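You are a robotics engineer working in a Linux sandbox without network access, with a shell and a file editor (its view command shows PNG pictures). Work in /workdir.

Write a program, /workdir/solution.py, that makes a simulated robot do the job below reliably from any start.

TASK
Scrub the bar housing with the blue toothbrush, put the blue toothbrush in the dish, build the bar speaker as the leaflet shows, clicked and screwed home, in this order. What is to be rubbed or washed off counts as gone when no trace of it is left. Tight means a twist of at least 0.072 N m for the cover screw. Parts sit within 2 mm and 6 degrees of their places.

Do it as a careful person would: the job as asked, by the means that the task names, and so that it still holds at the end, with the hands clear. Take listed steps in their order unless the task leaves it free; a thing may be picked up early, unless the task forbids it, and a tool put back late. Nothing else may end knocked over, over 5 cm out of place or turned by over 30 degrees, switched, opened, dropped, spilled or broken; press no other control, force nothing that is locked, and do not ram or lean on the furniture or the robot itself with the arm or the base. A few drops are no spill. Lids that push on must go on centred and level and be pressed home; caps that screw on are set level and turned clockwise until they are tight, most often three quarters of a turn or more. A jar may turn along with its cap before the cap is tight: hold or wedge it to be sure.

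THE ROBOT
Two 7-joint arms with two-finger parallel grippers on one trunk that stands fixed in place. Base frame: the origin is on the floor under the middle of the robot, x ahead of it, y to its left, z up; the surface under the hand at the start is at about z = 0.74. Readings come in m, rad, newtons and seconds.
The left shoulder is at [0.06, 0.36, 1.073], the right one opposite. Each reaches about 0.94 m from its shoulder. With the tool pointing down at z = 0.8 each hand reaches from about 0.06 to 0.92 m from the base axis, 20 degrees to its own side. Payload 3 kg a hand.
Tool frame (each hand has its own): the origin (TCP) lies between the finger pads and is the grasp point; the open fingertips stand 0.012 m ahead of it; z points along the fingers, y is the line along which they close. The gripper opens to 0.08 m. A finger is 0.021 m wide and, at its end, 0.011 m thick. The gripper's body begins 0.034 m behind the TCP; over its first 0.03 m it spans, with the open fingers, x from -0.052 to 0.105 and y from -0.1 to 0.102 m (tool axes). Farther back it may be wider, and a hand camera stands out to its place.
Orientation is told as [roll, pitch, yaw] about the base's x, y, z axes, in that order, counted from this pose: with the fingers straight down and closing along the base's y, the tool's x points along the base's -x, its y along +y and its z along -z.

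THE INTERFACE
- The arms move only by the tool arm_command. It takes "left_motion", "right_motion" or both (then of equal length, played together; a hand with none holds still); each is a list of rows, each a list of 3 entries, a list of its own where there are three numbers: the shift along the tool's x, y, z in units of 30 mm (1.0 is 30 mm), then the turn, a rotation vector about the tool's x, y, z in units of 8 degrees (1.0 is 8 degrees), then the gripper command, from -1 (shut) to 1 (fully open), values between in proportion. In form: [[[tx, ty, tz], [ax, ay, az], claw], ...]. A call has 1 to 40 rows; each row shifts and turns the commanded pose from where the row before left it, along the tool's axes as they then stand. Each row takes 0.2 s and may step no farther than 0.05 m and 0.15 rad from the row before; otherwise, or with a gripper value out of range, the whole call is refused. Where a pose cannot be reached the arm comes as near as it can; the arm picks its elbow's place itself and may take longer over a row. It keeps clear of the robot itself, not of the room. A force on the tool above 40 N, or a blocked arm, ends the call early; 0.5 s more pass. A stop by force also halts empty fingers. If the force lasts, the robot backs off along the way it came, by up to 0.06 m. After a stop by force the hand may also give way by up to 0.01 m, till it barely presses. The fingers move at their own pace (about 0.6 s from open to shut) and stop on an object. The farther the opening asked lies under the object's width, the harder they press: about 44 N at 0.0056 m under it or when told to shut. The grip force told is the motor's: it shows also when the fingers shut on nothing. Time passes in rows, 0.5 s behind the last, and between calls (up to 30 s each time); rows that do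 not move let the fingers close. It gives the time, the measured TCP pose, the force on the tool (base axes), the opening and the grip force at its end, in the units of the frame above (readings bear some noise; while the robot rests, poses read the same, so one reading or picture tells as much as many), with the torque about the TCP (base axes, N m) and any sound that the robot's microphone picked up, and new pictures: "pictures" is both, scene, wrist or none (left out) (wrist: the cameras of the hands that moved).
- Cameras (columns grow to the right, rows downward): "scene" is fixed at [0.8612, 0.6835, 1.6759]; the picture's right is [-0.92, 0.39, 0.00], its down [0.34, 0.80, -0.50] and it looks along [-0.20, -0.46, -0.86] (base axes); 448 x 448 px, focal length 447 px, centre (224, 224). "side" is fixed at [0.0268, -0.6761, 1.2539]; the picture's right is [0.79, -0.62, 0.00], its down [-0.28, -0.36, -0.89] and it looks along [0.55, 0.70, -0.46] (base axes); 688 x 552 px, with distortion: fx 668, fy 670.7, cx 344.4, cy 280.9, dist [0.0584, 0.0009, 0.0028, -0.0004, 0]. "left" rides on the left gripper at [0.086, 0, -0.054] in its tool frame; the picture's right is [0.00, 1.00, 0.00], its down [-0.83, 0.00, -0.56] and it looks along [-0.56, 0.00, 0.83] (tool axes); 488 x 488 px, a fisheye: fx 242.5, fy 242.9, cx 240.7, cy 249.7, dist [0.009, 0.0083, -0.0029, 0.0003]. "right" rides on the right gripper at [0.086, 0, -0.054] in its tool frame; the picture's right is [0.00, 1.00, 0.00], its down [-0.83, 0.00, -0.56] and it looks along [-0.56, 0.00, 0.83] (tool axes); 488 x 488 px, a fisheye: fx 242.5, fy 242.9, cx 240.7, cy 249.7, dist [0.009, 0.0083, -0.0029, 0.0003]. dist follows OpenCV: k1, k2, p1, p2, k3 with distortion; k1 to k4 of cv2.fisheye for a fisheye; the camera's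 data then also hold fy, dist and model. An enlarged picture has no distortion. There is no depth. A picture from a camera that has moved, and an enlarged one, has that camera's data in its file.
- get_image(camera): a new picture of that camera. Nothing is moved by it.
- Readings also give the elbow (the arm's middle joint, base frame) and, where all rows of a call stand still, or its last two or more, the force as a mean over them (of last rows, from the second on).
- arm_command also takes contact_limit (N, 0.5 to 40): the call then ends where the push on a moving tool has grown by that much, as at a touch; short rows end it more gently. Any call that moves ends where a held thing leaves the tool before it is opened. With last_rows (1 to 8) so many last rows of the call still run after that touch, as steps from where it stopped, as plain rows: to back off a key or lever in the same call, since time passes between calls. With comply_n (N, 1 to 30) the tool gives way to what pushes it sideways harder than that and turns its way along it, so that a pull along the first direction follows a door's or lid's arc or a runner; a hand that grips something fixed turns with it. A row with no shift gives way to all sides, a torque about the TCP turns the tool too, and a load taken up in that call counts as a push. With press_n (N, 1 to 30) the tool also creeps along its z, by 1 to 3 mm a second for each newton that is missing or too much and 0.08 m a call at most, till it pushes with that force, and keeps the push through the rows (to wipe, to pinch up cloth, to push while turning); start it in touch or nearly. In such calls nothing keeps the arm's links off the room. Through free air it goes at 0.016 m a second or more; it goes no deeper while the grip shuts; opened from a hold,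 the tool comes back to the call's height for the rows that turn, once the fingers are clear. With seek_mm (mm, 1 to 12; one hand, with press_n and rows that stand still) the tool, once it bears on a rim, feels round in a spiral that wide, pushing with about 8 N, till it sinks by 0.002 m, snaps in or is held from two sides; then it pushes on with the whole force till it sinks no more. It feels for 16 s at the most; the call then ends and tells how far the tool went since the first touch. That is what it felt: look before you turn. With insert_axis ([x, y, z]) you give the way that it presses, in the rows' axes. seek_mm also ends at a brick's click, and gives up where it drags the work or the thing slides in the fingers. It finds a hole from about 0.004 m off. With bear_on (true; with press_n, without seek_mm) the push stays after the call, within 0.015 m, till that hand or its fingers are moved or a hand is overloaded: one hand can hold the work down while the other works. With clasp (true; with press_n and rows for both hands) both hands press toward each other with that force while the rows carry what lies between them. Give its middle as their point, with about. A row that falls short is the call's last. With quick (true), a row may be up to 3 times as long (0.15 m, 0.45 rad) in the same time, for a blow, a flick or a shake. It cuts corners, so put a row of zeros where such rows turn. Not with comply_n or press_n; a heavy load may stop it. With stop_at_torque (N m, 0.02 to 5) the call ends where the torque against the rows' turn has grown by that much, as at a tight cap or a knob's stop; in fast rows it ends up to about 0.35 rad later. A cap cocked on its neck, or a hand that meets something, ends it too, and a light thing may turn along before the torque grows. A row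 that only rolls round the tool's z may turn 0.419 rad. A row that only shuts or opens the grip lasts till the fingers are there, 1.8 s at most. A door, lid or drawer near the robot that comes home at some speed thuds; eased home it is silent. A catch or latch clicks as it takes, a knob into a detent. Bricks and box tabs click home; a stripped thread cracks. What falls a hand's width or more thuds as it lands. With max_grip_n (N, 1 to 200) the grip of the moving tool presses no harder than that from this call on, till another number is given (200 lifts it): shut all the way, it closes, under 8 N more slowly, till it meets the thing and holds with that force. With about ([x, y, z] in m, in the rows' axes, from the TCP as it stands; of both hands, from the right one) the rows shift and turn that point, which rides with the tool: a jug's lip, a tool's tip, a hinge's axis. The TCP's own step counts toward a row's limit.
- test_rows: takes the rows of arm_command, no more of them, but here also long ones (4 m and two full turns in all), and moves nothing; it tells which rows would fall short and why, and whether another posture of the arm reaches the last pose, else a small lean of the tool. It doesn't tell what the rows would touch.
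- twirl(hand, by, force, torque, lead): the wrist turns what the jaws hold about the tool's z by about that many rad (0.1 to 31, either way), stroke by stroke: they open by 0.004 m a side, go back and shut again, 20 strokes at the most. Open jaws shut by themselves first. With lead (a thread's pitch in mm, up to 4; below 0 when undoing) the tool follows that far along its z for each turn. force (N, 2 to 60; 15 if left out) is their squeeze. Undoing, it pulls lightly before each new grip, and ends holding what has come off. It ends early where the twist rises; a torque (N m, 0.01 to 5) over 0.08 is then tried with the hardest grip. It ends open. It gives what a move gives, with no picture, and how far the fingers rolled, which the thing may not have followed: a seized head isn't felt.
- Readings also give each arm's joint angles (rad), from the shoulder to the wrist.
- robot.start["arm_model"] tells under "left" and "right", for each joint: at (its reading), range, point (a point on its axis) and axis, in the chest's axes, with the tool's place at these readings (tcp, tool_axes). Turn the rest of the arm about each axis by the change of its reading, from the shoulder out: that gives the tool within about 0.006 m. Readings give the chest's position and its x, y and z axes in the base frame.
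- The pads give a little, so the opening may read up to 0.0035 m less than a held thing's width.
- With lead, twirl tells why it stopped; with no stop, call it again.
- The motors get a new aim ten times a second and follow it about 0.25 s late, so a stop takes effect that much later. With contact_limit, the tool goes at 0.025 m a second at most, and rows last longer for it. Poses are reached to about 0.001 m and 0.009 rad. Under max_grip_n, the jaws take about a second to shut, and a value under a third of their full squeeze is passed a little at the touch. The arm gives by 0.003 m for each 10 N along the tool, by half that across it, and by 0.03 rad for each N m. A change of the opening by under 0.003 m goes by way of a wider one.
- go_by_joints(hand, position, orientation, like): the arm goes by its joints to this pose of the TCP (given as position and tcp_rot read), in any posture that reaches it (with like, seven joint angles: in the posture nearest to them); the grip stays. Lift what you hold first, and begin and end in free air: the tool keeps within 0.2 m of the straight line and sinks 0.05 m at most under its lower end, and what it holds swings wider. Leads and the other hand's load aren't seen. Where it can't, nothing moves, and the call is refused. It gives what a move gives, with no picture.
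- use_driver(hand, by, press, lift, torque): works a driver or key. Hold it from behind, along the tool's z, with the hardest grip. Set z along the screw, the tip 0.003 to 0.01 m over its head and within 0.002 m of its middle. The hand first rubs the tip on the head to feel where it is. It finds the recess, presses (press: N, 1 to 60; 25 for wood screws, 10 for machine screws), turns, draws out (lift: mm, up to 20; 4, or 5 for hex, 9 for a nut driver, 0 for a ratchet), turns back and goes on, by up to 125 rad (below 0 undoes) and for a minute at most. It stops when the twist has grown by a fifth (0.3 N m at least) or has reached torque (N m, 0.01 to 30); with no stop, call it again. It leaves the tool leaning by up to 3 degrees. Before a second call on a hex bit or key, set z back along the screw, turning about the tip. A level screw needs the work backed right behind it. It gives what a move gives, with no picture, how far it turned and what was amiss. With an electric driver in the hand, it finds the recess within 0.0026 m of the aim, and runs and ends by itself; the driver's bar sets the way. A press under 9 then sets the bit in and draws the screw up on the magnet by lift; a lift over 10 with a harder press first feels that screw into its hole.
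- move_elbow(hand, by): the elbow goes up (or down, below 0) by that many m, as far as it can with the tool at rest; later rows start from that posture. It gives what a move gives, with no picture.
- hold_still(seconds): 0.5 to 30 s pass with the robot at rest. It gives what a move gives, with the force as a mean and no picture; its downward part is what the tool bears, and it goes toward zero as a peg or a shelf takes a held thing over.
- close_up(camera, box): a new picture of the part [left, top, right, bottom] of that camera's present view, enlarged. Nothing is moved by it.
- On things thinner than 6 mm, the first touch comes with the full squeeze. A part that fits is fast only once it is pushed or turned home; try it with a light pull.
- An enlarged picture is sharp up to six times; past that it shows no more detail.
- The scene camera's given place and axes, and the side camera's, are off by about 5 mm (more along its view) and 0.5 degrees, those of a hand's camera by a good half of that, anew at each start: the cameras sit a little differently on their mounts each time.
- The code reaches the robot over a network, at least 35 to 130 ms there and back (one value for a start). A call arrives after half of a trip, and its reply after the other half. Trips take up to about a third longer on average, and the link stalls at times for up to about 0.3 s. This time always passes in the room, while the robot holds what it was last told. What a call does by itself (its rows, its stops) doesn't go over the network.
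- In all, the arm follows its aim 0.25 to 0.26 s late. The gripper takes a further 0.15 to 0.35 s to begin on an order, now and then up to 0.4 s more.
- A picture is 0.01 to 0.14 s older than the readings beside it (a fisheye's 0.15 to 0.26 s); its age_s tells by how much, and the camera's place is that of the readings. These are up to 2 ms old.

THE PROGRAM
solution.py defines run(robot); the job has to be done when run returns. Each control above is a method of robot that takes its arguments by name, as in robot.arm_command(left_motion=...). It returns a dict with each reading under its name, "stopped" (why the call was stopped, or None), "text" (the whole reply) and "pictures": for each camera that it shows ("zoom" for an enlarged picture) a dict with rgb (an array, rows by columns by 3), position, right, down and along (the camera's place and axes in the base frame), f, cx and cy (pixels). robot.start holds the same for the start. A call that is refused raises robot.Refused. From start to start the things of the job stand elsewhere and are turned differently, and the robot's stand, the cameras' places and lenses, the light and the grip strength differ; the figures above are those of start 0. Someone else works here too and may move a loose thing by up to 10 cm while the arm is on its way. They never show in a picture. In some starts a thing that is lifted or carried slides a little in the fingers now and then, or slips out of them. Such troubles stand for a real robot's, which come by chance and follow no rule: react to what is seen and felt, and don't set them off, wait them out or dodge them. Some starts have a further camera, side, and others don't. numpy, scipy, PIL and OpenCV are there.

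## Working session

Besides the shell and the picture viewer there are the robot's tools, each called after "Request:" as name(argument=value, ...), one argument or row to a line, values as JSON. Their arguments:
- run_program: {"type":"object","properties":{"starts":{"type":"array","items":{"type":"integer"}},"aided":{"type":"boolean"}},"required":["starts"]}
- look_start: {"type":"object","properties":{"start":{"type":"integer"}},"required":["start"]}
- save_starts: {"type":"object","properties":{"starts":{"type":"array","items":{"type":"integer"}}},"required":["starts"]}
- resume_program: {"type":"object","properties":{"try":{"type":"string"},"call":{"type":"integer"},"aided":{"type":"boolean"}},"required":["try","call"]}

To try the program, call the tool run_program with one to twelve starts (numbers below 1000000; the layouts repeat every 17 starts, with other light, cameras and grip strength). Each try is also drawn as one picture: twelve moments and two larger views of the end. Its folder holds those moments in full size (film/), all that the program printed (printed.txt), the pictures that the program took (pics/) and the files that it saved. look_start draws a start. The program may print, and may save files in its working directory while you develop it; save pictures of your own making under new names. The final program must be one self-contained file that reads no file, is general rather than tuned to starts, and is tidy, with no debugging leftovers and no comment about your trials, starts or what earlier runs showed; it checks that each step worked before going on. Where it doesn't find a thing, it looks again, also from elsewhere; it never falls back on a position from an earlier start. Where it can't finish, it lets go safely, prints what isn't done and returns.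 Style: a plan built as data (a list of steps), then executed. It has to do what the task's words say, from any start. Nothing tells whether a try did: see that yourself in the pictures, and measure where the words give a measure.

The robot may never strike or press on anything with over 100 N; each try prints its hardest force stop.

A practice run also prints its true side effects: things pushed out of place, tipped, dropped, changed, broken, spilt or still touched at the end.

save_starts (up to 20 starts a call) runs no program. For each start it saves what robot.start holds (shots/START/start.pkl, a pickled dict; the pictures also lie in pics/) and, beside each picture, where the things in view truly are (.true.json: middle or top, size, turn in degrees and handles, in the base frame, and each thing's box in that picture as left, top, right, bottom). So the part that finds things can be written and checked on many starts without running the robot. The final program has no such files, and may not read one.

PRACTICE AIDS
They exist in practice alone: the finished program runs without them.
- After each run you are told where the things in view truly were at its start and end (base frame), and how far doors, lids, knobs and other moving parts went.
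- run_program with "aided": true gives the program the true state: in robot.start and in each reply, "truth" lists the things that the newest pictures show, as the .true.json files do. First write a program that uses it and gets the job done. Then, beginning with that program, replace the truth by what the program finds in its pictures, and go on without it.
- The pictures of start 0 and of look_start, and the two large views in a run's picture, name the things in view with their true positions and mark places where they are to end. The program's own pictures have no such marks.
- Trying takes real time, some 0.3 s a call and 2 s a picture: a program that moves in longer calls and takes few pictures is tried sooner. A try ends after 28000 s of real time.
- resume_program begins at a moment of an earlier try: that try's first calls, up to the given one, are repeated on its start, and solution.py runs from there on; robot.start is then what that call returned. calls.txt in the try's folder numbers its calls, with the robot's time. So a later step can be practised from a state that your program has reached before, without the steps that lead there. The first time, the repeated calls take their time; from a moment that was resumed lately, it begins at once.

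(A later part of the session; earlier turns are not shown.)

```bash
cd /workdir && cat src/6_plans.py src/7_bench.py
```

```text
# ---------------------------------------------------------------------------------------------------------------------
# Choosing where to look from and how to take hold

BENCH = Grid((150, -850), (1250, 850), 2)
FINGER_ROOM = dict(sides=[(0.5, 7), (1.5, 3), (3, 0)], least=0, enough=2.5)
BULK_ROOM = dict(sides=[(7, 6), (12, 2), (20, 0)], least=3, enough=10)
GAPS = [(5, 0), (2.5, 1.5)]  # between an open finger and the thing, and what so little costs


def tightness(relief, points, sides, least, enough):
    """The cost of the room beside and below each set of points; infinite where there is less than the least below."""
    rooms = np.array([relief.headroom(points, side) for side, _ in sides])
    costs = 4 * (np.maximum(enough - rooms, 0) / (enough - least)) ** 2 + [[cost] for _, cost in sides]
    return np.where(rooms > least, costs, np.inf).min(0)


def slant(tools):
    return angle_between(tools[..., :3, 2], -UP)


class Site:
    """A place for the hand to work at. `litter` tells the heights of whatever else may lie there."""

    def __init__(self, bodies, point, litter):
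        self.bench, self.close, self.litter = Relief(bodies, BENCH), Relief(bodies, around(point, 120, 0.5)), litter

    def admits(self, tools, opening):
        """A quick test of tool poses, by the corners of the hand and of the fingertips."""
        tips = [(x, y * (opening / 2 + out), 12) for x in (-9, 9) for y in SIGNS for out in (0, 11.5)]
        return (self.bench.headroom(carried(tools, HAND_CORNERS), 7) > BULK_ROOM["least"]) & \
            (self.close.headroom(carried(tools, tips), 0.5) > FINGER_ROOM["least"])

    def cost(self, arm, tools, opening):
        tips, bulk = carried(tools, fingers(opening)), arm.bulk(tools)
        cluttered = (self.litter.headroom(tips) < 0) | (self.litter.headroom(bulk, 6) < 0)
        return tightness(self.close, tips, **FINGER_ROOM) + tightness(self.bench, bulk, **BULK_ROOM) + 6 * cluttered


@dataclass
class Goals:
    """Poses of which any will do for a thing, with what each costs."""
    poses: np.ndarray
    costs: np.ndarray

    def ease(self, arm, grips, twists):
        """The tool poses for each grip and goal, and their costs in open space."""
        tools = self.poses @ grips[..., None, :, :]
        turning = np.abs(arm.posture(tools)[2] - twists[..., None]) / 200
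        return tools, self.costs + arm.strain(tools) + slant(tools) / 12 + turning

    def best(self, arm, grip, twist, opening, site):
        """The cost and the pose of the goal that is easiest with this grip."""
        tools, costs = self.ease(arm, grip, np.array(twist))
        within = np.isfinite(costs) & site.admits(tools, opening)
        costs[~within] = np.inf
        if within.any():
            costs[within] += site.cost(arm, tools[within], opening)
        return costs.min(), self.poses[costs.argmin()]


@dataclass
class Grasp:
    """The tool's pose in the thing's frame before and after the fingers shut, and the opening for coming down."""
    grip: Grip = None
    before: np.ndarray = None
    after: np.ndarray = None
    opening: float = 0
    cost: float = 45


@cache
def grip_poses(grip, sideways, roll, skew):
    """The tool's poses for the grip, rolled and skewed so far about the pads' touch: before and after the fingers
    shut, and their costs. With `sideways` they include those that come from the thing's side."""
    tilts = grip.tilts + (60, -60, 75, -75, 90, -90) * sideways
    choices = np.array([(*top, *rest) for top, *rest in product(grip.tops, grip.yaws, tilts, grip.bites,
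                                                                (0, 3.5, -3.5, 6.5, -6.5))])
    tops, (yaws, tilts, bites, offsets) = choices[:, :3], choices[:, 3:].T
    touches, turns, pads = np.tile(np.eye(4), (3, len(choices), 1, 1))
    turns[:, :3, :3] = Rotation.from_euler("ZY", np.c_[yaws, tilts + 180], degrees=True).as_matrix()
    touches[:, :3, 3], pads[:, :3, 3] = tops - np.outer(bites / 2, UP), np.c_[offsets, 0 * bites, bites / 2 - 12]
    costs = 4 * (1 - bites / grip.bites[0]) + (offsets / 4) ** 2 + norm(tops - grip.tops[0], axis=1) / 20
    return *(inv(grip.lying) @ touches @ pose(yaw=yaw) @ turns @ pose(roll=roll) @ pads for yaw in (skew, 0)), costs


def best_grasp(arm, body, site, goals, goal_site, shunned=()):
    """The cheapest grasp with which the arm can take the body and bring it to one of the goals, or None."""
    best, bar = Grasp(), Grasp.cost  # the bar counts on part of the tightness at the goal that the best grasp has
    ways = [(7 * rank + 0.7 * abs(roll) + 0.3 * abs(skew), grip, roll, skew)
            for rank, grip in enumerate(body.kind.grips) for roll in (0, 5, -5, 10, -10, 15, -15)
            for skew in (grip.skews if body.pose[2] @ grip.lying[2] > 0.9 else [0])]
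    for least, grip, roll, skew in sorted(ways, key=lambda way: way[0]):
        if least >= bar:
            break
        befores, afters, costs = grip_poses(grip, len(body.kind.rests) > 1, roll, skew)
        span = (grip.width + 26 * np.sin(np.radians(abs(skew)))) / np.cos(np.radians(skew))
        tools = body.pose @ befores
        twists = arm.posture(tools)[2]
        costs = least + costs + arm.strain(tools) + slant(tools) / 12 + np.abs(twists) / 200
        costs += 5 * np.any([norm(tools[:, :3, :3] - tool[:3, :3], axis=(1, 2)) < 0.4 for tool in shunned], axis=0)
        near = (costs < bar) & np.any([site.admits(tools, span + 2 * gap) for gap, _ in GAPS], axis=0)
        bounds = np.full(len(costs), np.inf)  # the costs in open space
        bounds[near] = costs[near] + goals.ease(arm, afters[near], twists[near])[1].min(-1)
        for picks in np.array_split(np.argsort(bounds), len(bounds) // 30 + 1):
            picks = picks[bounds[picks] < bar]
            if not len(picks):
                break
            rooms = np.array([site.cost(arm, tools[picks], span + 2 * gap) + cost for gap, cost in GAPS])
            for pick, room, which in zip(picks, rooms.min(0), rooms.argmin(0)):
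                if bounds[pick] + room < bar:
                    cost = costs[pick] + room + goals.best(arm, afters[pick], twists[pick], grip.width, goal_site)[0]
                    if cost < best.cost:
                        best = Grasp(grip, befores[pick], afters[pick], span + 2 * GAPS[which][0], cost)
                        bar = 0.4 * cost + 0.6 * (bounds[pick] + room)
    return best if best.grip else None


def vantage(arm, point, distance, yaw, lean, relief, bodies):
    """A tool pose from which the camera sees the point, about from that distance and yaw, and leaning so far."""
    sights = (8,) if arm.load else (24, 8)  # between the fingers' direction and the line of sight
    choices = np.array(list(product(range(0, 360, 15), (0, 15, 30), (0, 40, 90, 160), sights)))
    tools = np.array([frame(point) @ pose(pitch=-lean - more, yaw=yaw + turn) @ pose(z=distance + back, pitch=sight)
                      @ DOWN @ frame(-MOUNT[:3, 3]) for turn, more, back, sight in choices])
    costs = np.abs((choices[:, 0] + 180) % 360 - 180) / 70 + choices[:, 1:] @ (0.15, 0.02, -0.02)
    costs += 2 * arm.strain(tools)
    best, least = None, np.inf
    for k in np.argsort(costs):
        if costs[k] >= least:
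            break
        if arm.room(relief, tools[k], 20) > 15:
            marks = circle(6, 4) + point
            hidden = np.any([body.hides(marks, carried(tools[k], MOUNT[:3, 3])) for body in bodies] or [[0]], axis=0)
            if costs[k] + 12 * hidden.mean() < least:
                best, least = tools[k], costs[k] + 12 * hidden.mean()
    if best is None:
        raise Setback(f"the {arm.name} hand finds no place to look from")
    return best


def arched(heights):
    """The lowest arch that stays above these heights."""
    steps = np.arange(len(heights))
    return np.max([np.interp(steps, ends, heights[list(ends)], -np.inf, -np.inf) for ends in combinations(steps, 2)], 0)
# ---------------------------------------------------------------------------------------------------------------------
# Finding, taking and setting down

LOOSE = [(COVER, 1), (DISH, 1), (BOARD, 1), (BRUSH, 1), (BATTERY, 1), (TUBE, 2), (DRIVER, 2), (CLAMP, 2), (GASKET, 2),
         (PLUG, 1), (FOOT, 2), (SCREW, 4)]
WORK_AREA = np.array([(-140, -620), (480, 600)])  # around the housing
BACKGROUND = np.array([(200, -400), (600, 400)])
TALLEST, LOW = 235, 25  # the heights of the tallest thing that may stand on the mat, and of the usual ones


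@dataclass(frozen=True)
class Seat:
    """Where a kind belongs on a base, how hard it is pushed home, and from how high at the most it is let go."""
    kind: Kind
    base: Kind
    place: tuple
    push: float = 3
    clicks: bool = False
    drop: float = 0
    slack: float = 1.2  # how far above its place it may be felt to stop
    play: float = 3.5  # how far to the side it may be seen to sit
    leeway: tuple = ((pose(), 0),)  # changes of the place that will do, with their costs

    def goals(self, base):
        turns = [pose(yaw=yaw) for yaw in np.arange(self.kind.turns) * 360 / self.kind.turns]
        poses, costs = zip(*[(raised(base.pose @ frame(self.place) @ change @ turn, self.drop), cost)
                             for change, cost in self.leeway for turn in turns])
        return Goals(np.array(poses), np.array(costs, float))


class Bench:
    """What is known of the bench, and the two arms that work at it."""

    def __init__(self, robot):
        self.left, self.right = Arm(robot, "left"), Arm(robot, "right")
        self.bodies = []  # all that is known to be there
        self.mounted = []  # the housing, and what moves with it
        self.leads = []  # doubtful sightings
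        self.litter = Relief([], BENCH)  # whatever else is seen on the mat
        self.shunned = []  # tool poses of the grasps that the present step has tried
        self.unfit = []  # what the present try has found and cannot take
        self.veer = 0  # the yaw that is added to all looks, so that each try of a step sees things from elsewhere
        self.ground = TABLE + TALLEST  # until the tall things are known, they may be anywhere
        self.area = None

    def one(self, kind):
        for body in [*self.mounted, *self.bodies]:
            if body.kind is kind:
                return body
        raise Setback(f"the {kind.name} is missing")

    def without(self, *bodies):
        return [body for body in self.bodies if body not in bodies]

    def arms_for(self, point):
        """Both arms, first the one on the point's side of the housing."""
        middle = self.mounted[0].middle[1] if self.mounted else 0
        return [self.left, self.right][::1 if point[1] > middle - 1 else -1]

    def park(self, arm):
        goal = frame(arm.shoulder * (1, 1.7, 1) + (450, 0, -20)) @ DOWN
        if norm(arm.tool[:3, 3] - goal[:3, 3]) > 20:
            self.move(arm, goal)

    def travel(self, arm, goal):
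        """Bring the tool to the goal, with the other arm out of the way."""
        self.park(self.right if arm is self.left else self.left)
        self.move(arm, goal)

    def move(self, arm, goal):
        """Go straight up, over all that is in the way, and straight down to the goal."""
        relief = Relief(self.without(arm.load), BENCH, self.ground)
        if arm.sagging:
            clear = raised(arm.aim, max(45 - arm.room(relief, arm.aim, 40), 0))
            if np.isfinite(arm.strain(clear)):
                arm.follow([clear])
                arm.straighten()
        way = arm.way_to(goal)
        lack = np.maximum(16 - arm.room(relief, way, 20), 0)
        way[:, 2, 3] = arched(way[:, 2, 3] + lack)
        arm.follow(map(arm.within_reach, [way[0]] * 3 * int(lack[0] > 1) + list(way[1:])), rest=1)
        if lack[-1] > 1 and arm.feel_down(goal, 5, 6):
            arm.rise(15)
            raise Setback(f"the {arm.name} hand met something on its way down")
        if arm.sagging and arm.room(relief, goal, 40) > 40:
            arm.straighten()

    def look(self, arm, point, size, distance=None, yaw=0, lean=0):
        others = self.without(arm.load)
        screens = [body for body in others if body.gap(point) > 1]
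        distance = max(distance or max(170, 0.9 * size), 270 if arm.load else 0)
        relief = Relief(others, BENCH, self.ground)
        self.travel(arm, vantage(arm, point, distance, yaw + self.veer, lean, relief, screens))
        view = arm.picture(point, size)
        view.hand += [replace(arm.load)] if arm.load else []
        return view

    def examine(self, arm, body, turn=0):
        """Pictures from above and from the side: of the body, or of both its ends if it is long."""
        size, yaw = np.clip(2 * body.shape.radius + 50, 90, 150), arm.yaw + turn
        ends = [150, -150] if body.shape.radius > 150 else [0]
        return [self.look(arm, carried(body.pose, (0, end, body.shape.middle[2] + 5)), size, 140, yaw, lean)
                for end, leans in zip(ends, [(35, 0), (0, 35)]) for lean in leans]

    def find_housing(self):
        """Look for the housing from where the hands are, then from other places."""
        area = np.array([(250, -450), (900, 450)])
        views = [arm.picture(arm.tool[:3, 3] * (1, 0.5, 0) + UP * TABLE, 560) for arm in (self.left, self.right)]
        for point in [None, *(np.array([x, y, TABLE]) for x in (450, 620) for y in (120, -120))]:
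            if point is not None:
                views.append(self.look(self.arms_for(point)[0], point, 500, 400))
            for fit in search(FULL_NEST, views, [(TABLE, area)], [])[:1]:
                if fit.good:
                    self.mounted = [Body(HOUSING, fit.body.pose @ pose(yaw=180 * (fit.body.pose[0, 0] < 0)))]
                    self.bodies = [Body(NEST, fit.body.pose), *self.mounted]
                    return
        raise Setback("the housing is not to be seen")

    def survey(self, shift=(0, 0), yaw=0):
        """Pictures of the whole work area from above."""
        places = [(x, y) for k, y in enumerate(range(440, -441, -220)) for x in (0, 270)[::(-1) ** k]]
        points = [np.r_[self.mounted[0].middle[:2] + place + shift, TABLE] for place in places]
        return [self.look(self.arms_for(point)[0], point, 340, 370, yaw) for point in points]

    def note(self, kind, count, views, area=None):
        """Search the views for that many of the kind; what is sure goes among the bodies, the rest among the leads."""
        plate = TABLE + NEST_PLATE, np.quantile(self.one(NEST).corners[:, :2], (0, 1), axis=0)
        floors = [(TABLE, self.area if area is None else area)] + [plate] * int(kind.shape.radius < 20)
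        fits = search(kind, views, floors, self.bodies, count)
        sure = [fit.body for fit in fits[:count] if fit.good]
        self.bodies += sure
        self.leads += [fit.body for fit in fits if fit.body not in sure and fit.quality > 0.4 * kind.least]
        return sure

    def note_litter(self, views, low, high):
        """Note what the views show on the mat between these corners, apart from the known bodies."""
        grid = Grid(BENCH.low + np.multiply(BENCH.index(low), BENCH.cell), high, BENCH.cell)
        maps, seen = mosaic(views, ["mat"], grid, TABLE + 8, self.bodies)
        bare = Relief(self.bodies, grid).under(grid.places(), 4) == TABLE
        strange = cv2.morphologyEx((seen & bare & (maps["mat"] < 0.1)).astype(np.uint8), cv2.MORPH_OPEN, grid.disc(2))
        self.litter.heights[BENCH.index(grid.places()[seen | ~bare])] = TABLE + 16.0 * strange[seen | ~bare]
        self.litter.widened.clear()

    def calibrate(self, arm):
        """Measure the housing from several sides, and with it where the camera sits on the hand."""
        housing = self.mounted[0]
        views = [self.look(arm, carried(housing.pose, (0, arm.side * y, 20)), 150, 180, yaw, lean)
                 for y, yaw, lean in [(140, -90, 30), (140, 60, 30), (0, 0, 25), (-140, -45, 0)]]
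        fit, arm.eye.mount = max((fit_mount(replace(housing, pose=housing.pose @ pose(yaw=flip)), views,
                                            [self.one(NEST)]) for flip in (0, 180)), key=lambda entry: entry[0].edges)
        if fit.edges < 0.5 or norm(change_between(MOUNT, arm.eye.mount)[3:]) > 1.3:
            arm.eye.mount = MOUNT
            raise Setback(f"the {arm.name} camera's pictures of the housing do not agree")
        housing.pose, housing.views = fit.body.pose, housing.views + tuple(views)

    def look_around(self):
        self.ground = TABLE + TALLEST
        self.find_housing()
        views = self.survey()
        self.area = mat_area(views, self.mounted[0].middle[:2] + WORK_AREA)
        for kind, area in [(TOOL_BLOCK, self.area), (LEAFLET, self.mounted[0].middle[:2] + BACKGROUND)]:
            if not self.note(kind, 1, views, area):
                views += self.survey((40, 60), -120)
                if not self.note(kind, 1, views, area):
                    raise Setback(f"the {kind.name} is not to be seen")
        self.note_drivers(views)
        self.ground, self.leads = TABLE + LOW, []
        views.append(self.look(self.right, self.one(TOOL_BLOCK).pose[:3, 3] + (52, 0, 0), 260, 280, 180))
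        self.calibrate(self.right)
        self.calibrate(self.left)
        self.area = mat_area(views, self.area + [[-15], [15]])
        self.refit(self.one(TOOL_BLOCK), views, (2, 2, 0, 0, 0, 1))
        self.refit(self.one(LEAFLET), views, (3, 4, 0, 0, 0, 1))
        for kind, count in LOOSE:
            self.note(kind, count, views)
        self.note_litter(views, *self.area)

    def note_drivers(self, views):
        """Tell by their colours in which of the block's two holes each driver stands."""
        stand = self.one(TOOL_BLOCK)
        orders = [[Body(kind, stand.pose @ pose(yaw=flip) @ pose(0, y, 6)) for kind, y in
                   [(ELECTRIC_DRIVER, 42), (HAND_DRIVER, -42)]] for flip in (0, 180)]
        drivers = max(orders, key=lambda order: sum(view.colour_match(body, body.pose[None], [])[0][0]
                                                    for body in order for view in views))
        stand.pose = drivers[0].pose @ pose(0, -42, -6)
        self.bodies += drivers

    def refit(self, body, views, spread=(1.2, 1.2, 0, 0, 0, 0.3)):
        """Measure a known body anew; all that is mounted moves as one."""
        fit = measure([Guess(body, spread)], views, self.without(body))
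        if fit.good:
            change = fit.body.pose @ inv(body.pose)
            for moved in self.mounted if body in self.mounted else [body]:
                moved.pose = change @ moved.pose
        return fit.good

    def floors(self, point, reach, *without):
        """The heights of the wide surfaces within that reach of the point, the widest first."""
        wide = [body for body in self.without(*without) if body.shape.radius > 100 and body.kind is not LEAFLET]
        heights = Relief(wide, around(point, reach, 1)).heights
        levels, counts = np.unique(heights // 4, return_counts=True)
        return [float(np.median(heights[heights // 4 == levels[k]])) for k in np.argsort(-counts)
                if counts[k] > 0.04 * heights.size]

    def inspect(self, lead, reach):
        """Look down on the lead's place; returns the thing, if it is within that reach, as one of the bodies."""
        self.bodies, kind = self.without(lead), lead.kind
        size = 2 * (kind.shape.radius + reach) + 30
        view = self.look(self.arms_for(lead.middle)[0], lead.middle, size)
        area = np.clip(lead.middle[:2] + [[-reach], [reach]], *self.area)
        fits = search(kind, [view], [(floor, area) for floor in self.floors(lead.middle, reach)], self.bodies)
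        found = [fit.body for fit in fits[:1] if fit.good]
        self.bodies += found
        self.note_litter([view], lead.middle - size / 2, lead.middle + size / 2)
        return found[0] if found else None

    def find(self, kind, first=None):
        """A loose thing of this kind, seen from close by. Looks where it was, then around there, then everywhere."""
        for everywhere in (False, True):
            if everywhere:
                self.note(kind, 1, self.survey((45, -self.veer / 2), -150))
            known = [body for body in self.without(*self.mounted, *self.unfit) if body.kind is kind]
            for lead in sorted(known, key=lambda body: body is not first):
                body = self.inspect(lead, 15)
                if not body and (lead := self.inspect(lead, 115)):
                    body = self.inspect(lead, 15)
                if body:
                    return body
            for lead in [lead for lead in self.leads if lead.kind is kind]:
                self.leads.remove(lead)
                if body := self.inspect(lead, 15):
                    return body
        raise Setback(f"the {kind.name} is not to be seen")

    def choose_grasp(self, body, goals, shunned):
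        """The arm that is to take the body to one of the goals, and its grasp; or None."""
        site = Site(self.bodies, body.middle, self.litter)
        goal_site = Site(self.without(body), goals.poses[0, :3, 3], self.litter)
        for arm in self.arms_for(body.middle):
            if grasp := best_grasp(arm, body, site, goals, goal_site, shunned):
                return arm, grasp

    def look_again(self, arm, body):
        """Measure the body anew, with a further picture from where the hand is."""
        view, others = arm.picture(body.middle, min(2 * body.shape.radius + 30, 160)), self.without(body)
        floor = self.floors(body.middle, 4, body)[0]
        guesses = [Guess(body, (1, 1, 1, 1, 1, 0 if spins(body.kind, body.pose) else 2), None, 0.88, TABLE),
                   *ways_to_lie(body, floor, 1, 2), *other_rests(body, floor)]
        fit = measure(guesses, [*body.views, view], others, tries=6)
        if not refine(Guess(fit.body, np.zeros(6)), [view], others).good:
            body.views = ()
            raise Setback(f"the {body.kind.name} is no longer where it was seen")
        body.pose, body.views = fit.body.pose, (*body.views, view)

    def take(self, body, goals):
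        """Take hold of the body in a way that suits the goals; returns the arm that holds it, or None if none can."""
        shunned = list(self.shunned)
        for _ in range(3):
            if not (choice := self.choose_grasp(body, goals, shunned)):
                return None
            (arm, grasp), seen = choice, body.pose
            self.shunned.append(body.pose @ grasp.before)
            arm.open(grasp.opening)
            self.travel(arm, raised(body.pose @ grasp.before, 40))
            self.look_again(arm, body)
            if norm(change_between(seen, body.pose) / (2, 2, 2, 4, 4, 4)) < 1:
                break
        tool, body.views = body.pose @ grasp.before, ()
        arm.follow([raised(tool, 30)])
        touched = arm.feel_down(tool, 5, 4)
        if touched and (arm.tool - tool)[2, 3] > 2:
            arm.rise(30)
            raise Setback(f"a finger met something beside the {body.kind.name}")
        if not touched and norm(arm.tool[:3, 3] - tool[:3, 3]) > 1.0:
            arm.follow([tool])
        off = change_between(np.eye(4), inv(arm.tool) @ tool) * (1, 0, 1, 0, 1, 0)
        arm.shut(grasp.grip.force)
        if not -3.5 < arm.opening - grasp.grip.width < 2:
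            arm.open(grasp.opening)
            arm.rise(30)
            raise Setback(f"the fingers missed the {body.kind.name}")
        arm.load, arm.hold = body, nudged(np.eye(4), off) @ inv(grasp.after)
        arm.width, arm.origin = grasp.grip.width, arm.tool
        return arm

    def check_hold(self, arm, view):
        """Measure how the load sits in the fingers: as before, squared up by the pads, or after sliding in them."""
        pads, skew = view.tool @ pose(z=8), np.degrees(np.arcsin(arm.hold[1, 2] * np.sign(arm.hold[2, 2])))
        guesses = []
        for share in np.linspace(0, 1, int(abs(skew) / 3) + 1):
            body = replace(arm.load, pose=pads @ pose(roll=share * skew) @ pose(z=-8) @ arm.hold)
            guesses += [Guess(body, (0.5, 0.3 + abs(skew) / 20, 0.15, 1, 1.2, 1), pads),
                        Guess(body, (3, 0.4, 3, 2, 6, 2), pads, odds=0.7)]
        fit = measure(guesses, [view], [], len(guesses))
        if fit.edges < 0.4:
            slid = [Guess(replace(arm.load, pose=pads @ pose(pitch=pitch) @ pose(z=-8) @ arm.hold),
                          (4, 0.5, 4, 3, 5, 3), pads) for pitch in range(-30, 31, 15)]
            fit = max(fit, measure(slid, [view], []), key=lambda fit: fit.edges)
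        if fit.edges > 0.35:
            arm.hold = inv(view.tool) @ fit.body.pose
            arm.load.pose = arm.tool @ arm.hold
        return fit.edges > 0.35

    def lack(self, arm, tool, side, below):
        """By how much the tool pose must be raised for the fingers and the load to have that much room."""
        relief = Relief(self.without(arm.load), around(carried(tool, arm.hold[:3, 3]), arm.load.shape.radius + 90, 0.5))
        return below - relief.headroom(arm.tips(tool), side)

    def best_goal(self, arm, goals):
        site = Site(self.without(arm.load), goals.poses[0, :3, 3], self.litter)
        for ease in (0, 3):
            grip, width = inv(arm.hold) @ pose(z=-ease), arm.width - ease
            cost, goal = goals.best(arm, grip, arm.posture(arm.tool)[2], width, site)
            if np.isfinite(cost):
                return goal
        raise Setback(f"the {arm.load.kind.name} cannot be set down as it is held")

    def let_go(self, arm):
        arm.ease()
        arm.open(max(arm.opening + 3.3, arm.width + 2))
        arm.rise(52)

    def put_back(self, arm):
        """Set the load down where it was taken."""
        self.travel(arm, raised(arm.origin, 20))
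        arm.feel_down(raised(arm.origin, -1), 3)
        self.let_go(arm)

    def clutter(self, *without):
        """A relief of all but these bodies, in which the litter and the table beyond the mat stand out as well."""
        relief, places = Relief(self.without(*without), BENCH), BENCH.places()[..., :2]
        relief.heights = np.maximum(relief.heights, self.litter.heights)
        relief.heights[((places < self.area[0]) | (places > self.area[1])).any(-1)] += 10
        return relief

    def free_spot(self, arm):
        """A place on the mat that is within easy reach of the arm and has much room around it."""
        places, heights = BENCH.places(TABLE), self.clutter().heights
        room = np.min([BENCH.cell * cv2.distanceTransform((heights < TABLE + high).astype(np.uint8), cv2.DIST_L2, 3)
                       - more for high, more in [(1, 0), (25, 50), (60, 130)]], axis=0)
        worth = np.minimum(room, 70) - 0.1 * np.abs(norm((places - arm.shoulder)[..., :2], axis=-1) - 450)
        return places[np.unravel_index(worth.argmax(), worth.shape)]

    def set_aside(self, body):
        """Move the body to a free spot: upright if the hand can turn it so far, else with its top toward the robot.
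        Returns whether a hand could take it."""
        arm = self.arms_for(body.middle)[0]
        spot = self.free_spot(arm)
        self.note_litter([self.look(arm, spot, 260)], spot - 130, spot + 130)
        spot = self.free_spot(arm)
        poses = np.array([frame(spot) @ pose(yaw=yaw) @ resting(body.kind, rest)
                          for rest in body.kind.rests for yaw in range(0, 360, 15)])
        poses = poses[poses[:, 0, 2] > -0.01]
        goals = Goals(poses, angle_between(poses[:, :3, 2], UP - (0.4, 0, 0)) / 12)
        if not (arm := self.take(body, goals)):
            return False
        goal = self.best_goal(arm, goals)
        self.travel(arm, raised(goal, 15) @ inv(arm.hold))
        self.check_hold(arm, arm.picture(body.middle, 2 * min(body.shape.radius, 50) + 50))
        arm.feel_down(raised(goal, -3) @ inv(arm.hold))
        self.let_go(arm)
        return True
```

```bash
cd /workdir && cat src/2_things.py; cat dev/go; cat dev/multi; ls runs | tail -20
```

```text
# ---------------------------------------------------------------------------------------------------------------------
# The things. Each stands upright on z = 0 of its frame, turned as it belongs in the housing, whose length is along y.

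# Ranges of red and blue against green and of brightness, as logarithms, with the mat's own taken off.
COLOURS = {
    "mat": [(-0.04, 0.05), (-0.04, 0.04), (-1.3, 0.5)],
    "tan": [(0.27, 0.44), (-0.54, -0.28), (-1.2, 0.3)],
    "dark": [(0.09, 0.25), (-0.16, -0.04), (-3.0, -0.55)],
    "grey": [(0.11, 0.18), (-0.12, -0.06), (-1.0, 0.05)],
    "white": [(0.10, 0.20), (-0.22, -0.09), (-0.4, 0.9)],
    "steel": [(0.07, 0.19), (-0.17, -0.04), (-1.0, 0.9)],
    "red": [(0.5, 1.7), (-0.35, 0.0), (-2.2, 0.2)],
    "green": [(-0.7, 0.0), (-0.66, -0.2), (-1.7, 0.2)],
    "purple": [(0.24, 0.7), (0.18, 0.8), (-1.5, 0.3)],
    "blue": [(-0.7, -0.03), (0.14, 0.8), (-1.7, 0.2)],
    "yellow": [(0.3, 0.5), (-1.5, -0.75), (-1.4, 0.2)],
}
SIGNS = (-1, 1)
QUARTERS = list(product(SIGNS, SIGNS))
ALONG_X, ALONG_Y, ANY_YAW = (90, 270), (0, 180), tuple(range(0, 360, 15))
SKEWS = (0, 12, -12, 24, -24, 36, -36)


@dataclass(eq=False)
class Grip:
    """How the pads take a thing from above: over which points, with which yaws, and how far down, best first."""
    tops: tuple
    width: float
    yaws: tuple
    bites: tuple
    tilts: tuple = (0, 10, -10, 20, -20, 30, -30, 38, -38, 45, -45, 51, -51)
    force: float = 200
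    skews: tuple = (0,)  # errors of yaw that the pads put right by turning the thing
    lying: np.ndarray = field(default_factory=pose)  # how the thing is turned for all this


@dataclass(eq=False)
class Kind:
    name: str
    shape: Shape
    turns: int = 1  # how many times in a full turn about its z it is the same; 24 stands for round
    grips: tuple = ()  # the best first
    rests: tuple = (pose(),)  # the ways in which it may lie
    least: float = 0.3  # the quality that a fit must have
    swing: float = None  # the most that it is turned, if only one of its ways round counts
    lookalikes: tuple = ()  # yaws at which it looks nearly the same


@dataclass(eq=False)
class Body:
    kind: Kind
    pose: np.ndarray
    views: tuple = ()  # the pictures that showed it where it now is

    @property
    def shape(self):
        return self.kind.shape

    @property
    def middle(self):
        return carried(self.pose, self.shape.middle)

    @property
    def corners(self):
        return carried(self.pose, self.shape.corners)

    def gap(self, points):
        return self.shape.gap(carried(inv(self.pose), points))

    def hides(self, points, eye):
        back = inv(self.pose)
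        return self.shape.hides(carried(back, points), carried(back, eye))


SCREW_PLACES = [(38.5 * i, 181 * j) for i, j in QUARTERS]
BOARD_PINS = [(0, -29), (-19, 29), (19, 29)]
NEST_PLATE, FLOOR, RIM = 7.2, 12.5, 35.0


def housing_shape():
    pieces = [block((47.8, 199.7), (9, FLOOR), "dark", lined=False), line(oblong((45.4, 197.3), FLOOR)),
              line(oblong((47.8, 199.7), RIM)), line(oblong((45.4, 197.3), RIM)),
              drum(20.7, (FLOOR, 19), "dark"), *(line(circle(radius, 19)) for radius in (18.7, 12.4, 10.5))]
    for side in SIGNS:
        pieces += [block((1.2, 199.7), (9, RIM), "dark", (46.6 * side, 0), lined=False),
                   block((47.8, 1.2), (9, RIM), "dark", (0, 198.5 * side), lined=False),
                   drum(7.5, (FLOOR, 22.5), "dark", (0, 181 * side), 6.7), line(circle(5.45, 22.5, (0, 181 * side))),
                   block((1.25, 12), (11, 21), "dark", (34.15 * side, 56))]
    for i, j in QUARTERS:
        post = (0, 118 * j + 36 * i)
        rib = [circle(radius, 24.4, span=(25, 65)) * (i, j, 1) for radius in (31.1, 33)]
        pieces += [drum(4.9, (11, 30.8), "dark", post), drum(2.45, (30.8, 39), "dark", post),
                   block((5.85, 1.25), (11, 21), "dark", (29.55 * i, 56 + 13.3 * j))]
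        for seat in (np.array([0, 118 * side, 0]) for side in SIGNS):
            pieces += [Solid(np.vstack([*rib, *(arc * (1, 1, 0.5) for arc in rib)]) + seat, "dark", lined=False),
                       line(np.vstack([rib[0], rib[1][::-1], rib[0][:1]]) + seat)]
    for at in SCREW_PLACES:
        pieces += [drum(5.45, (11, RIM), "dark", at), line(circle(2.65, RIM, at))]
    for at in BOARD_PINS:
        pieces += [drum(3.3, (11, 25.6), "dark", at), drum(1.55, (25.6, 31.2), "dark", at)]
    return Shape(*pieces)


def driver_shape():
    window = np.vstack([circle(25.15, 8.5, span=(-25, 25)), circle(19.6, 10.6, span=(-25, 25))[::-1]])
    windows = [carried(pose(yaw=yaw), window) for yaw in (0, 90, 180, 270)]
    return Shape(drum(28.95, (2.95, 3.15), "white"), drum(24.9, (0, 8.2), "steel", lined=False),
                 drum(25, (8.2, 10.4), "steel", top_radius=19.3, lined=False),
                 *(Solid(np.vstack([corners, corners - 0.2 * UP]), "dark") for corners in windows),
                 drum(17.95, (10.4, 16.3), "steel", lined=False), drum(17.95, (16.3, 23.6), "dark", lined=False),
                 drum(16.65, (23.6, 25.85), "white"), block((1.2, 9.2), (10.8, 16.85), "white", (22.8, 0)))


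def brush_shape():
    """The brush lies along y with its head at -y and its bristles down; its axis is at z = 12."""
    profile = [(-62, 2.7, 2.3), (-42, 2.7, 2.4), (-20, 4.2, 3.5), (2, 6.4, 5.4), (16, 6.3, 5.4), (28, 5.6, 4.6),
               (58, 6.6, 5.6), (78, 6.3, 5.4), (88, 4.8, 4.0), (95.5, 1.5, 1.2)]
    rings = [circle(1, 0)[:, [0, 2, 1]] * (wide, 0, high) + (0, y, 12) for y, wide, high in profile]
    head = [(side * x, y, z) for side in SIGNS for z in (9.6, 14.2)
            for x, y in [(2.7, -61), (6.2, -69), (6.2, -89.5), (3.7, -93.5)]]
    return Shape(*(Solid(np.vstack(pair), "blue" if k in (3, 6) else "white", lined=False)
                   for k, pair in enumerate(zip(rings, rings[1:]))),
                 Solid(head, "white"), block((5, 11.5), (0, 9.6), "steel", (0, -80)))


def electric_driver_shape():
    """The bit's tip is at z = 0."""
    arm = [(5.1, 1.15), (1.15, 1.15), (1.15, 5.1)]
    cross = [(i * x, j * y, 220) for i, j in [(1, 1), (-1, 1), (-1, -1), (1, -1)] for x, y in arm[::i * j]]
    panel = oblong((13.2, 36.6), 0, (0, 152.6))[:, [0, 2, 1]]
    return Shape(pillow((20.65, 20.65), (112, 220), 5, "blue"), line(cross + cross[:1]),
                 *(line(panel + (0, 20.7 * side, 0), (0, side, 0)) for side in SIGNS),
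                 Solid(np.vstack([circle(14.2, 112), circle(14.2, 93), circle(7, 86)]), "dark"),
                 Solid(np.vstack([circle(3.3, 86), circle(3.3, 7), circle(0.8, 0)]), lined=False),
                 block((9, 4), (98.2, 106.2), "red", (-22, 0)))


HOUSING = Kind("housing", housing_shape(), least=0.2)
NEST = Kind("nest", Shape(
    block((67.8, 221.8), (0, 7.2), "tan"), *(block((8, 149.7), (7.2, 21.4), "tan", (57.7 * side, 0)) for side in SIGNS),
    *(block((29.7, 9), (7.2, 21.4), "tan", (0, 210.9 * side)) for side in SIGNS),
    *(drum(3.5, (7.2, 8.6), "steel", (52 * i, 210 * j)) for i, j in QUARTERS)))
FULL_NEST = Kind("housing in its nest", Shape(
    *NEST.shape.solids, block((47.8, 199.7), (7.2, RIM), "dark", lined=False), line(oblong((47.8, 199.7), RIM))), 2)
BATTERY = Kind("battery", Shape(pillow((31.8, 11), (0, 18), 3, "purple")), 2,
               [Grip([(x, 0, 15) for x in (0, 16, -16, 22, -22)], 22, ALONG_Y, (8, 6, 4), skews=SKEWS),
                Grip([(0, 0, 15)], 63.6, ALONG_X, (8, 6, 4))])
GASKET = Kind("gasket", Shape(
    *(Solid(np.vstack([circle(radius, z, span=(start, start + 20)) for radius in (23.9, 29) for z in (0, 5)]), "grey",
            lined=False) for start in range(0, 360, 20)),
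    *(line(circle(radius, z)) for radius in (23.5, 29) for z in (0, 5))), 24, [Grip([(0, 0, 5)], 58, ANY_YAW, (4.2,))])
DRIVER = Kind("driver", driver_shape(), 1, [Grip([(0, 0, 22.8)], 36, ANY_YAW, (8, 6))], lookalikes=(0, 90, 180, 270))
BOARD = Kind("main board", Shape(
    block((25, 35), (0, 1.6), "green"), block((8, 9.75), (1.6, 14.8), "steel", (-9.1, 10)),
    block((5.1, 9.55), (1.6, 9), "white", (11, -8)), line(oblong((2.05, 6.6), 9, (11, -8))),
    *(line(circle(radius, 1.6, at)) for at in BOARD_PINS for radius in (2, 3.15))), 1,
    [Grip([(-9.1, 13, 14.8), (-9.1, 10, 14.8)], 16, ALONG_X, (9, 6.5, 4.5)),
     Grip([(-9.1, 10, 14.8)], 19.5, ALONG_Y, (9, 6.5, 4.5))])
PLUG = Kind("blue plug", Shape(block((5.95, 10.95), (6, 19.4), "blue"), block((1.8, 6), (0, 6), None),
                               block((3.9, 7), (19.4, 19.6), None)), 2,
            [Grip([(0, 0, 19.4)], 22, ALONG_Y, (10, 7), skews=SKEWS[:5]),
             Grip([(0, 0, 19.4)], 12, ALONG_X, (10, 7), skews=SKEWS[:5]),
             Grip([(0, 0, 17.8)], 22, ALONG_Y, (0.8,), tilts=(62, -62)),  # by a corner, to right it if it lies
             Grip([(9.7, 0, 6)], 19.4, ALONG_X, (10, 8), skews=SKEWS[:5], lying=pose(pitch=90))],
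            rests=(pose(), pose(pitch=90), pose(roll=90)))
CLAMP = Kind("clamp", Shape(block((7.9, 43), (13.8, 21.8), "white"),
                            *(drum(6.1, (0, 13.8), "steel", (0, 36 * side)) for side in SIGNS)), 2,
             [Grip([(0, y, 21.8) for y in (0, 15, -15)], 16, ALONG_X, (7, 5), skews=SKEWS)])
TUBE = Kind("bass tube", Shape(drum(11.45, (0, 31), "red"), line(circle(9.5, 31))), 24,
            [Grip([(0, 0, 31)], 23, ANY_YAW, (12, 8))], rests=(pose(), pose(roll=90)))
COVER = Kind("cover", Shape(
    block((47.9, 200), (4.3, 6.7), "dark"), block((27.85, 200), (6.7, 27.3), "dark"),
    block((15, 30), (27.3, 27.4), "white"), block((45, 197), (0, 4.3), None, lined=False),
    *(line(circle(3.4, 6.7, at)) for at in SCREW_PLACES), *(line(circle(4.4, 27.3, (0, 181 * side))) for side in SIGNS),
    *(line(oblong((17, 1.28), 27.3, (0, side * y))) for side in SIGNS for y in range(75, 146, 7))), 1,
    [Grip([(0, 0, 27.3)], 55.7, ALONG_X, (15, 11))], swing=90)
FOOT = Kind("rubber foot", Shape(
    Solid(np.vstack([circle(8.9, 5.9), circle(8.9, 13.9), circle(7.95, 15.1)]), "grey"),
    Solid(np.vstack([circle(3.9, 5.9), circle(3.9, 0.8), circle(2.8, 0)]), "grey")), 24,
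    [Grip([(0, 0, 14.5)], 18, ANY_YAW, (7.5, 5.5, 3.5))], rests=(pose(), pose(roll=90), pose(roll=44)))
SCREW = Kind("screw", Shape(Solid(np.vstack([circle(4.45, 9.7), circle(4.45, 12.7), circle(3.6, 13.8)]), "steel"),
                            drum(2.45, (0, 9.7), "steel"), line(circle(2.9, 13.8))), 24,
             [Grip([(0, 0, 13.8)], 9, ANY_YAW, (5, 3.8), force=20)], rests=(pose(), pose(roll=79)))
BRUSH = Kind("toothbrush", brush_shape(), 1, [Grip([(0, 22, 16)], 12.5, (270,), (13,), tilts=(-12,)),
                                              Grip([(0, 22, 16)], 12.5, (270,), (13, 10), tilts=(-4, 4))])
DISH = Kind("dish", Shape(
    block((32, 117), (0, 4), "white", corner=11, lined=False), line(oblong((35, 120), 16, corner=14)),
    *(block((2, 110), (0, 16), "white", (33 * side, 0), lined=False) for side in SIGNS),
    *(block((28, 2), (0, 16), "white", (0, 118 * side), lined=False) for side in SIGNS)), 2)
ELECTRIC_DRIVER = Kind("electric driver", electric_driver_shape(), 1,
                       [Grip([(0, 0, 220)], 41.3, ALONG_X, (41,), tilts=(0,))])
TOOL_BLOCK = Kind("tool block", Shape(block((35, 95), (0, 70), "tan"),
                                      *(line(circle(4.8, 70, (0, 42 * side))) for side in SIGNS)), 2, least=0.18)
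DRIVER_HOLE = (0, 42, 6)  # where the electric driver's tip rests in the block
HAND_DRIVER = Kind("hand driver", Shape(Solid(np.vstack([circle(11, 84), circle(16, 175), circle(11, 191)]), "yellow"),
                                        drum(3.3, (0, 84), None)), 24)
LEAFLET = Kind("leaflet", Shape(Solid([(x, 210 * side, z) for side in SIGNS
                                       for x, z in [(0, 0), (150, 287), (150, 286), (0.5, 0)]], "white")),
               least=0.2, swing=25)

PALM = Kind("palm", Shape(block((22, 103), (-112, -34), None), block((12, 16), (-80, -42), None, at=(-39, 0))))
FINGER = Kind("finger", Shape(
    block((9, 6), (-5.5, 12), None, at=(0, 6)),
    Solid([(x, y, z) for x in (-10.5, 10.5) for y, z in [(0, -5.5), (13, -5.5), (25, -21), (25, -34), (4, -34)]])))
MOUNT = frame((86, 0, -54), np.array([[0, 1, 0], [-0.8268, 0, -0.5625], [-0.5625, 0, 0.8268]]).T)
MOUNT_SPREAD = (2, 2, 4, 0.3, 0.3, 0.3)


def hand_bodies(tool, opening):
    return [Body(PALM, tool), *(Body(FINGER, tool @ pose(yaw=yaw) @ pose(y=opening / 2)) for yaw in (0, 180))]
#!/bin/bash
# go "wrap.run arguments": writes the dev stub ; go RUN STEP "more args": resume stub, prints try and call
bash /workdir/dev/build.sh
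if [ $# -ge 2 ]; then d=$(ls -d /workdir/runs/$1*); f=$d/s$(printf %02d $2).pkl; a="state='$f',$3"
python3 -c "
import sys; sys.path.insert(0,'/workdir/dev'); import wrap,pickle; print('$(basename $d)','call',pickle.load(open('$f','rb'))[2])"
else a="$1"; python3 -c "import sys; sys.path.insert(0,'/workdir/dev'); import wrap"; fi
printf "import sys; sys.path.insert(0,'/workdir/dev')\nimport wrap\ndef run(robot): wrap.run(robot,$a)\n" > /workdir/solution.py
#!/bin/bash
# multi "{start: dict(wrap.run arguments)}" : dev stub with arguments for each start
bash /workdir/dev/build.sh; python3 -c "import sys; sys.path.insert(0,'/workdir/dev'); import wrap"
cat > /workdir/solution.py <<F
import sys,os; sys.path.insert(0,'/workdir/dev')
import wrap
def run(robot):
    k=$1[int(os.getcwd().split('start')[-1])]
    for n,v in k.pop('set',{}).items(): setattr(wrap.main,n,v)
    wrap.run(robot,**k)
F
047_start17
047_start18
047_start21
048_start18
049_start18
050_start17
050_start24
050_start27
051_start24
051_start41
051_start58
053_start11
053_start14
053_start3
053_start6
054_start11
054_start14
054_start15
054_start3
054_start6
```

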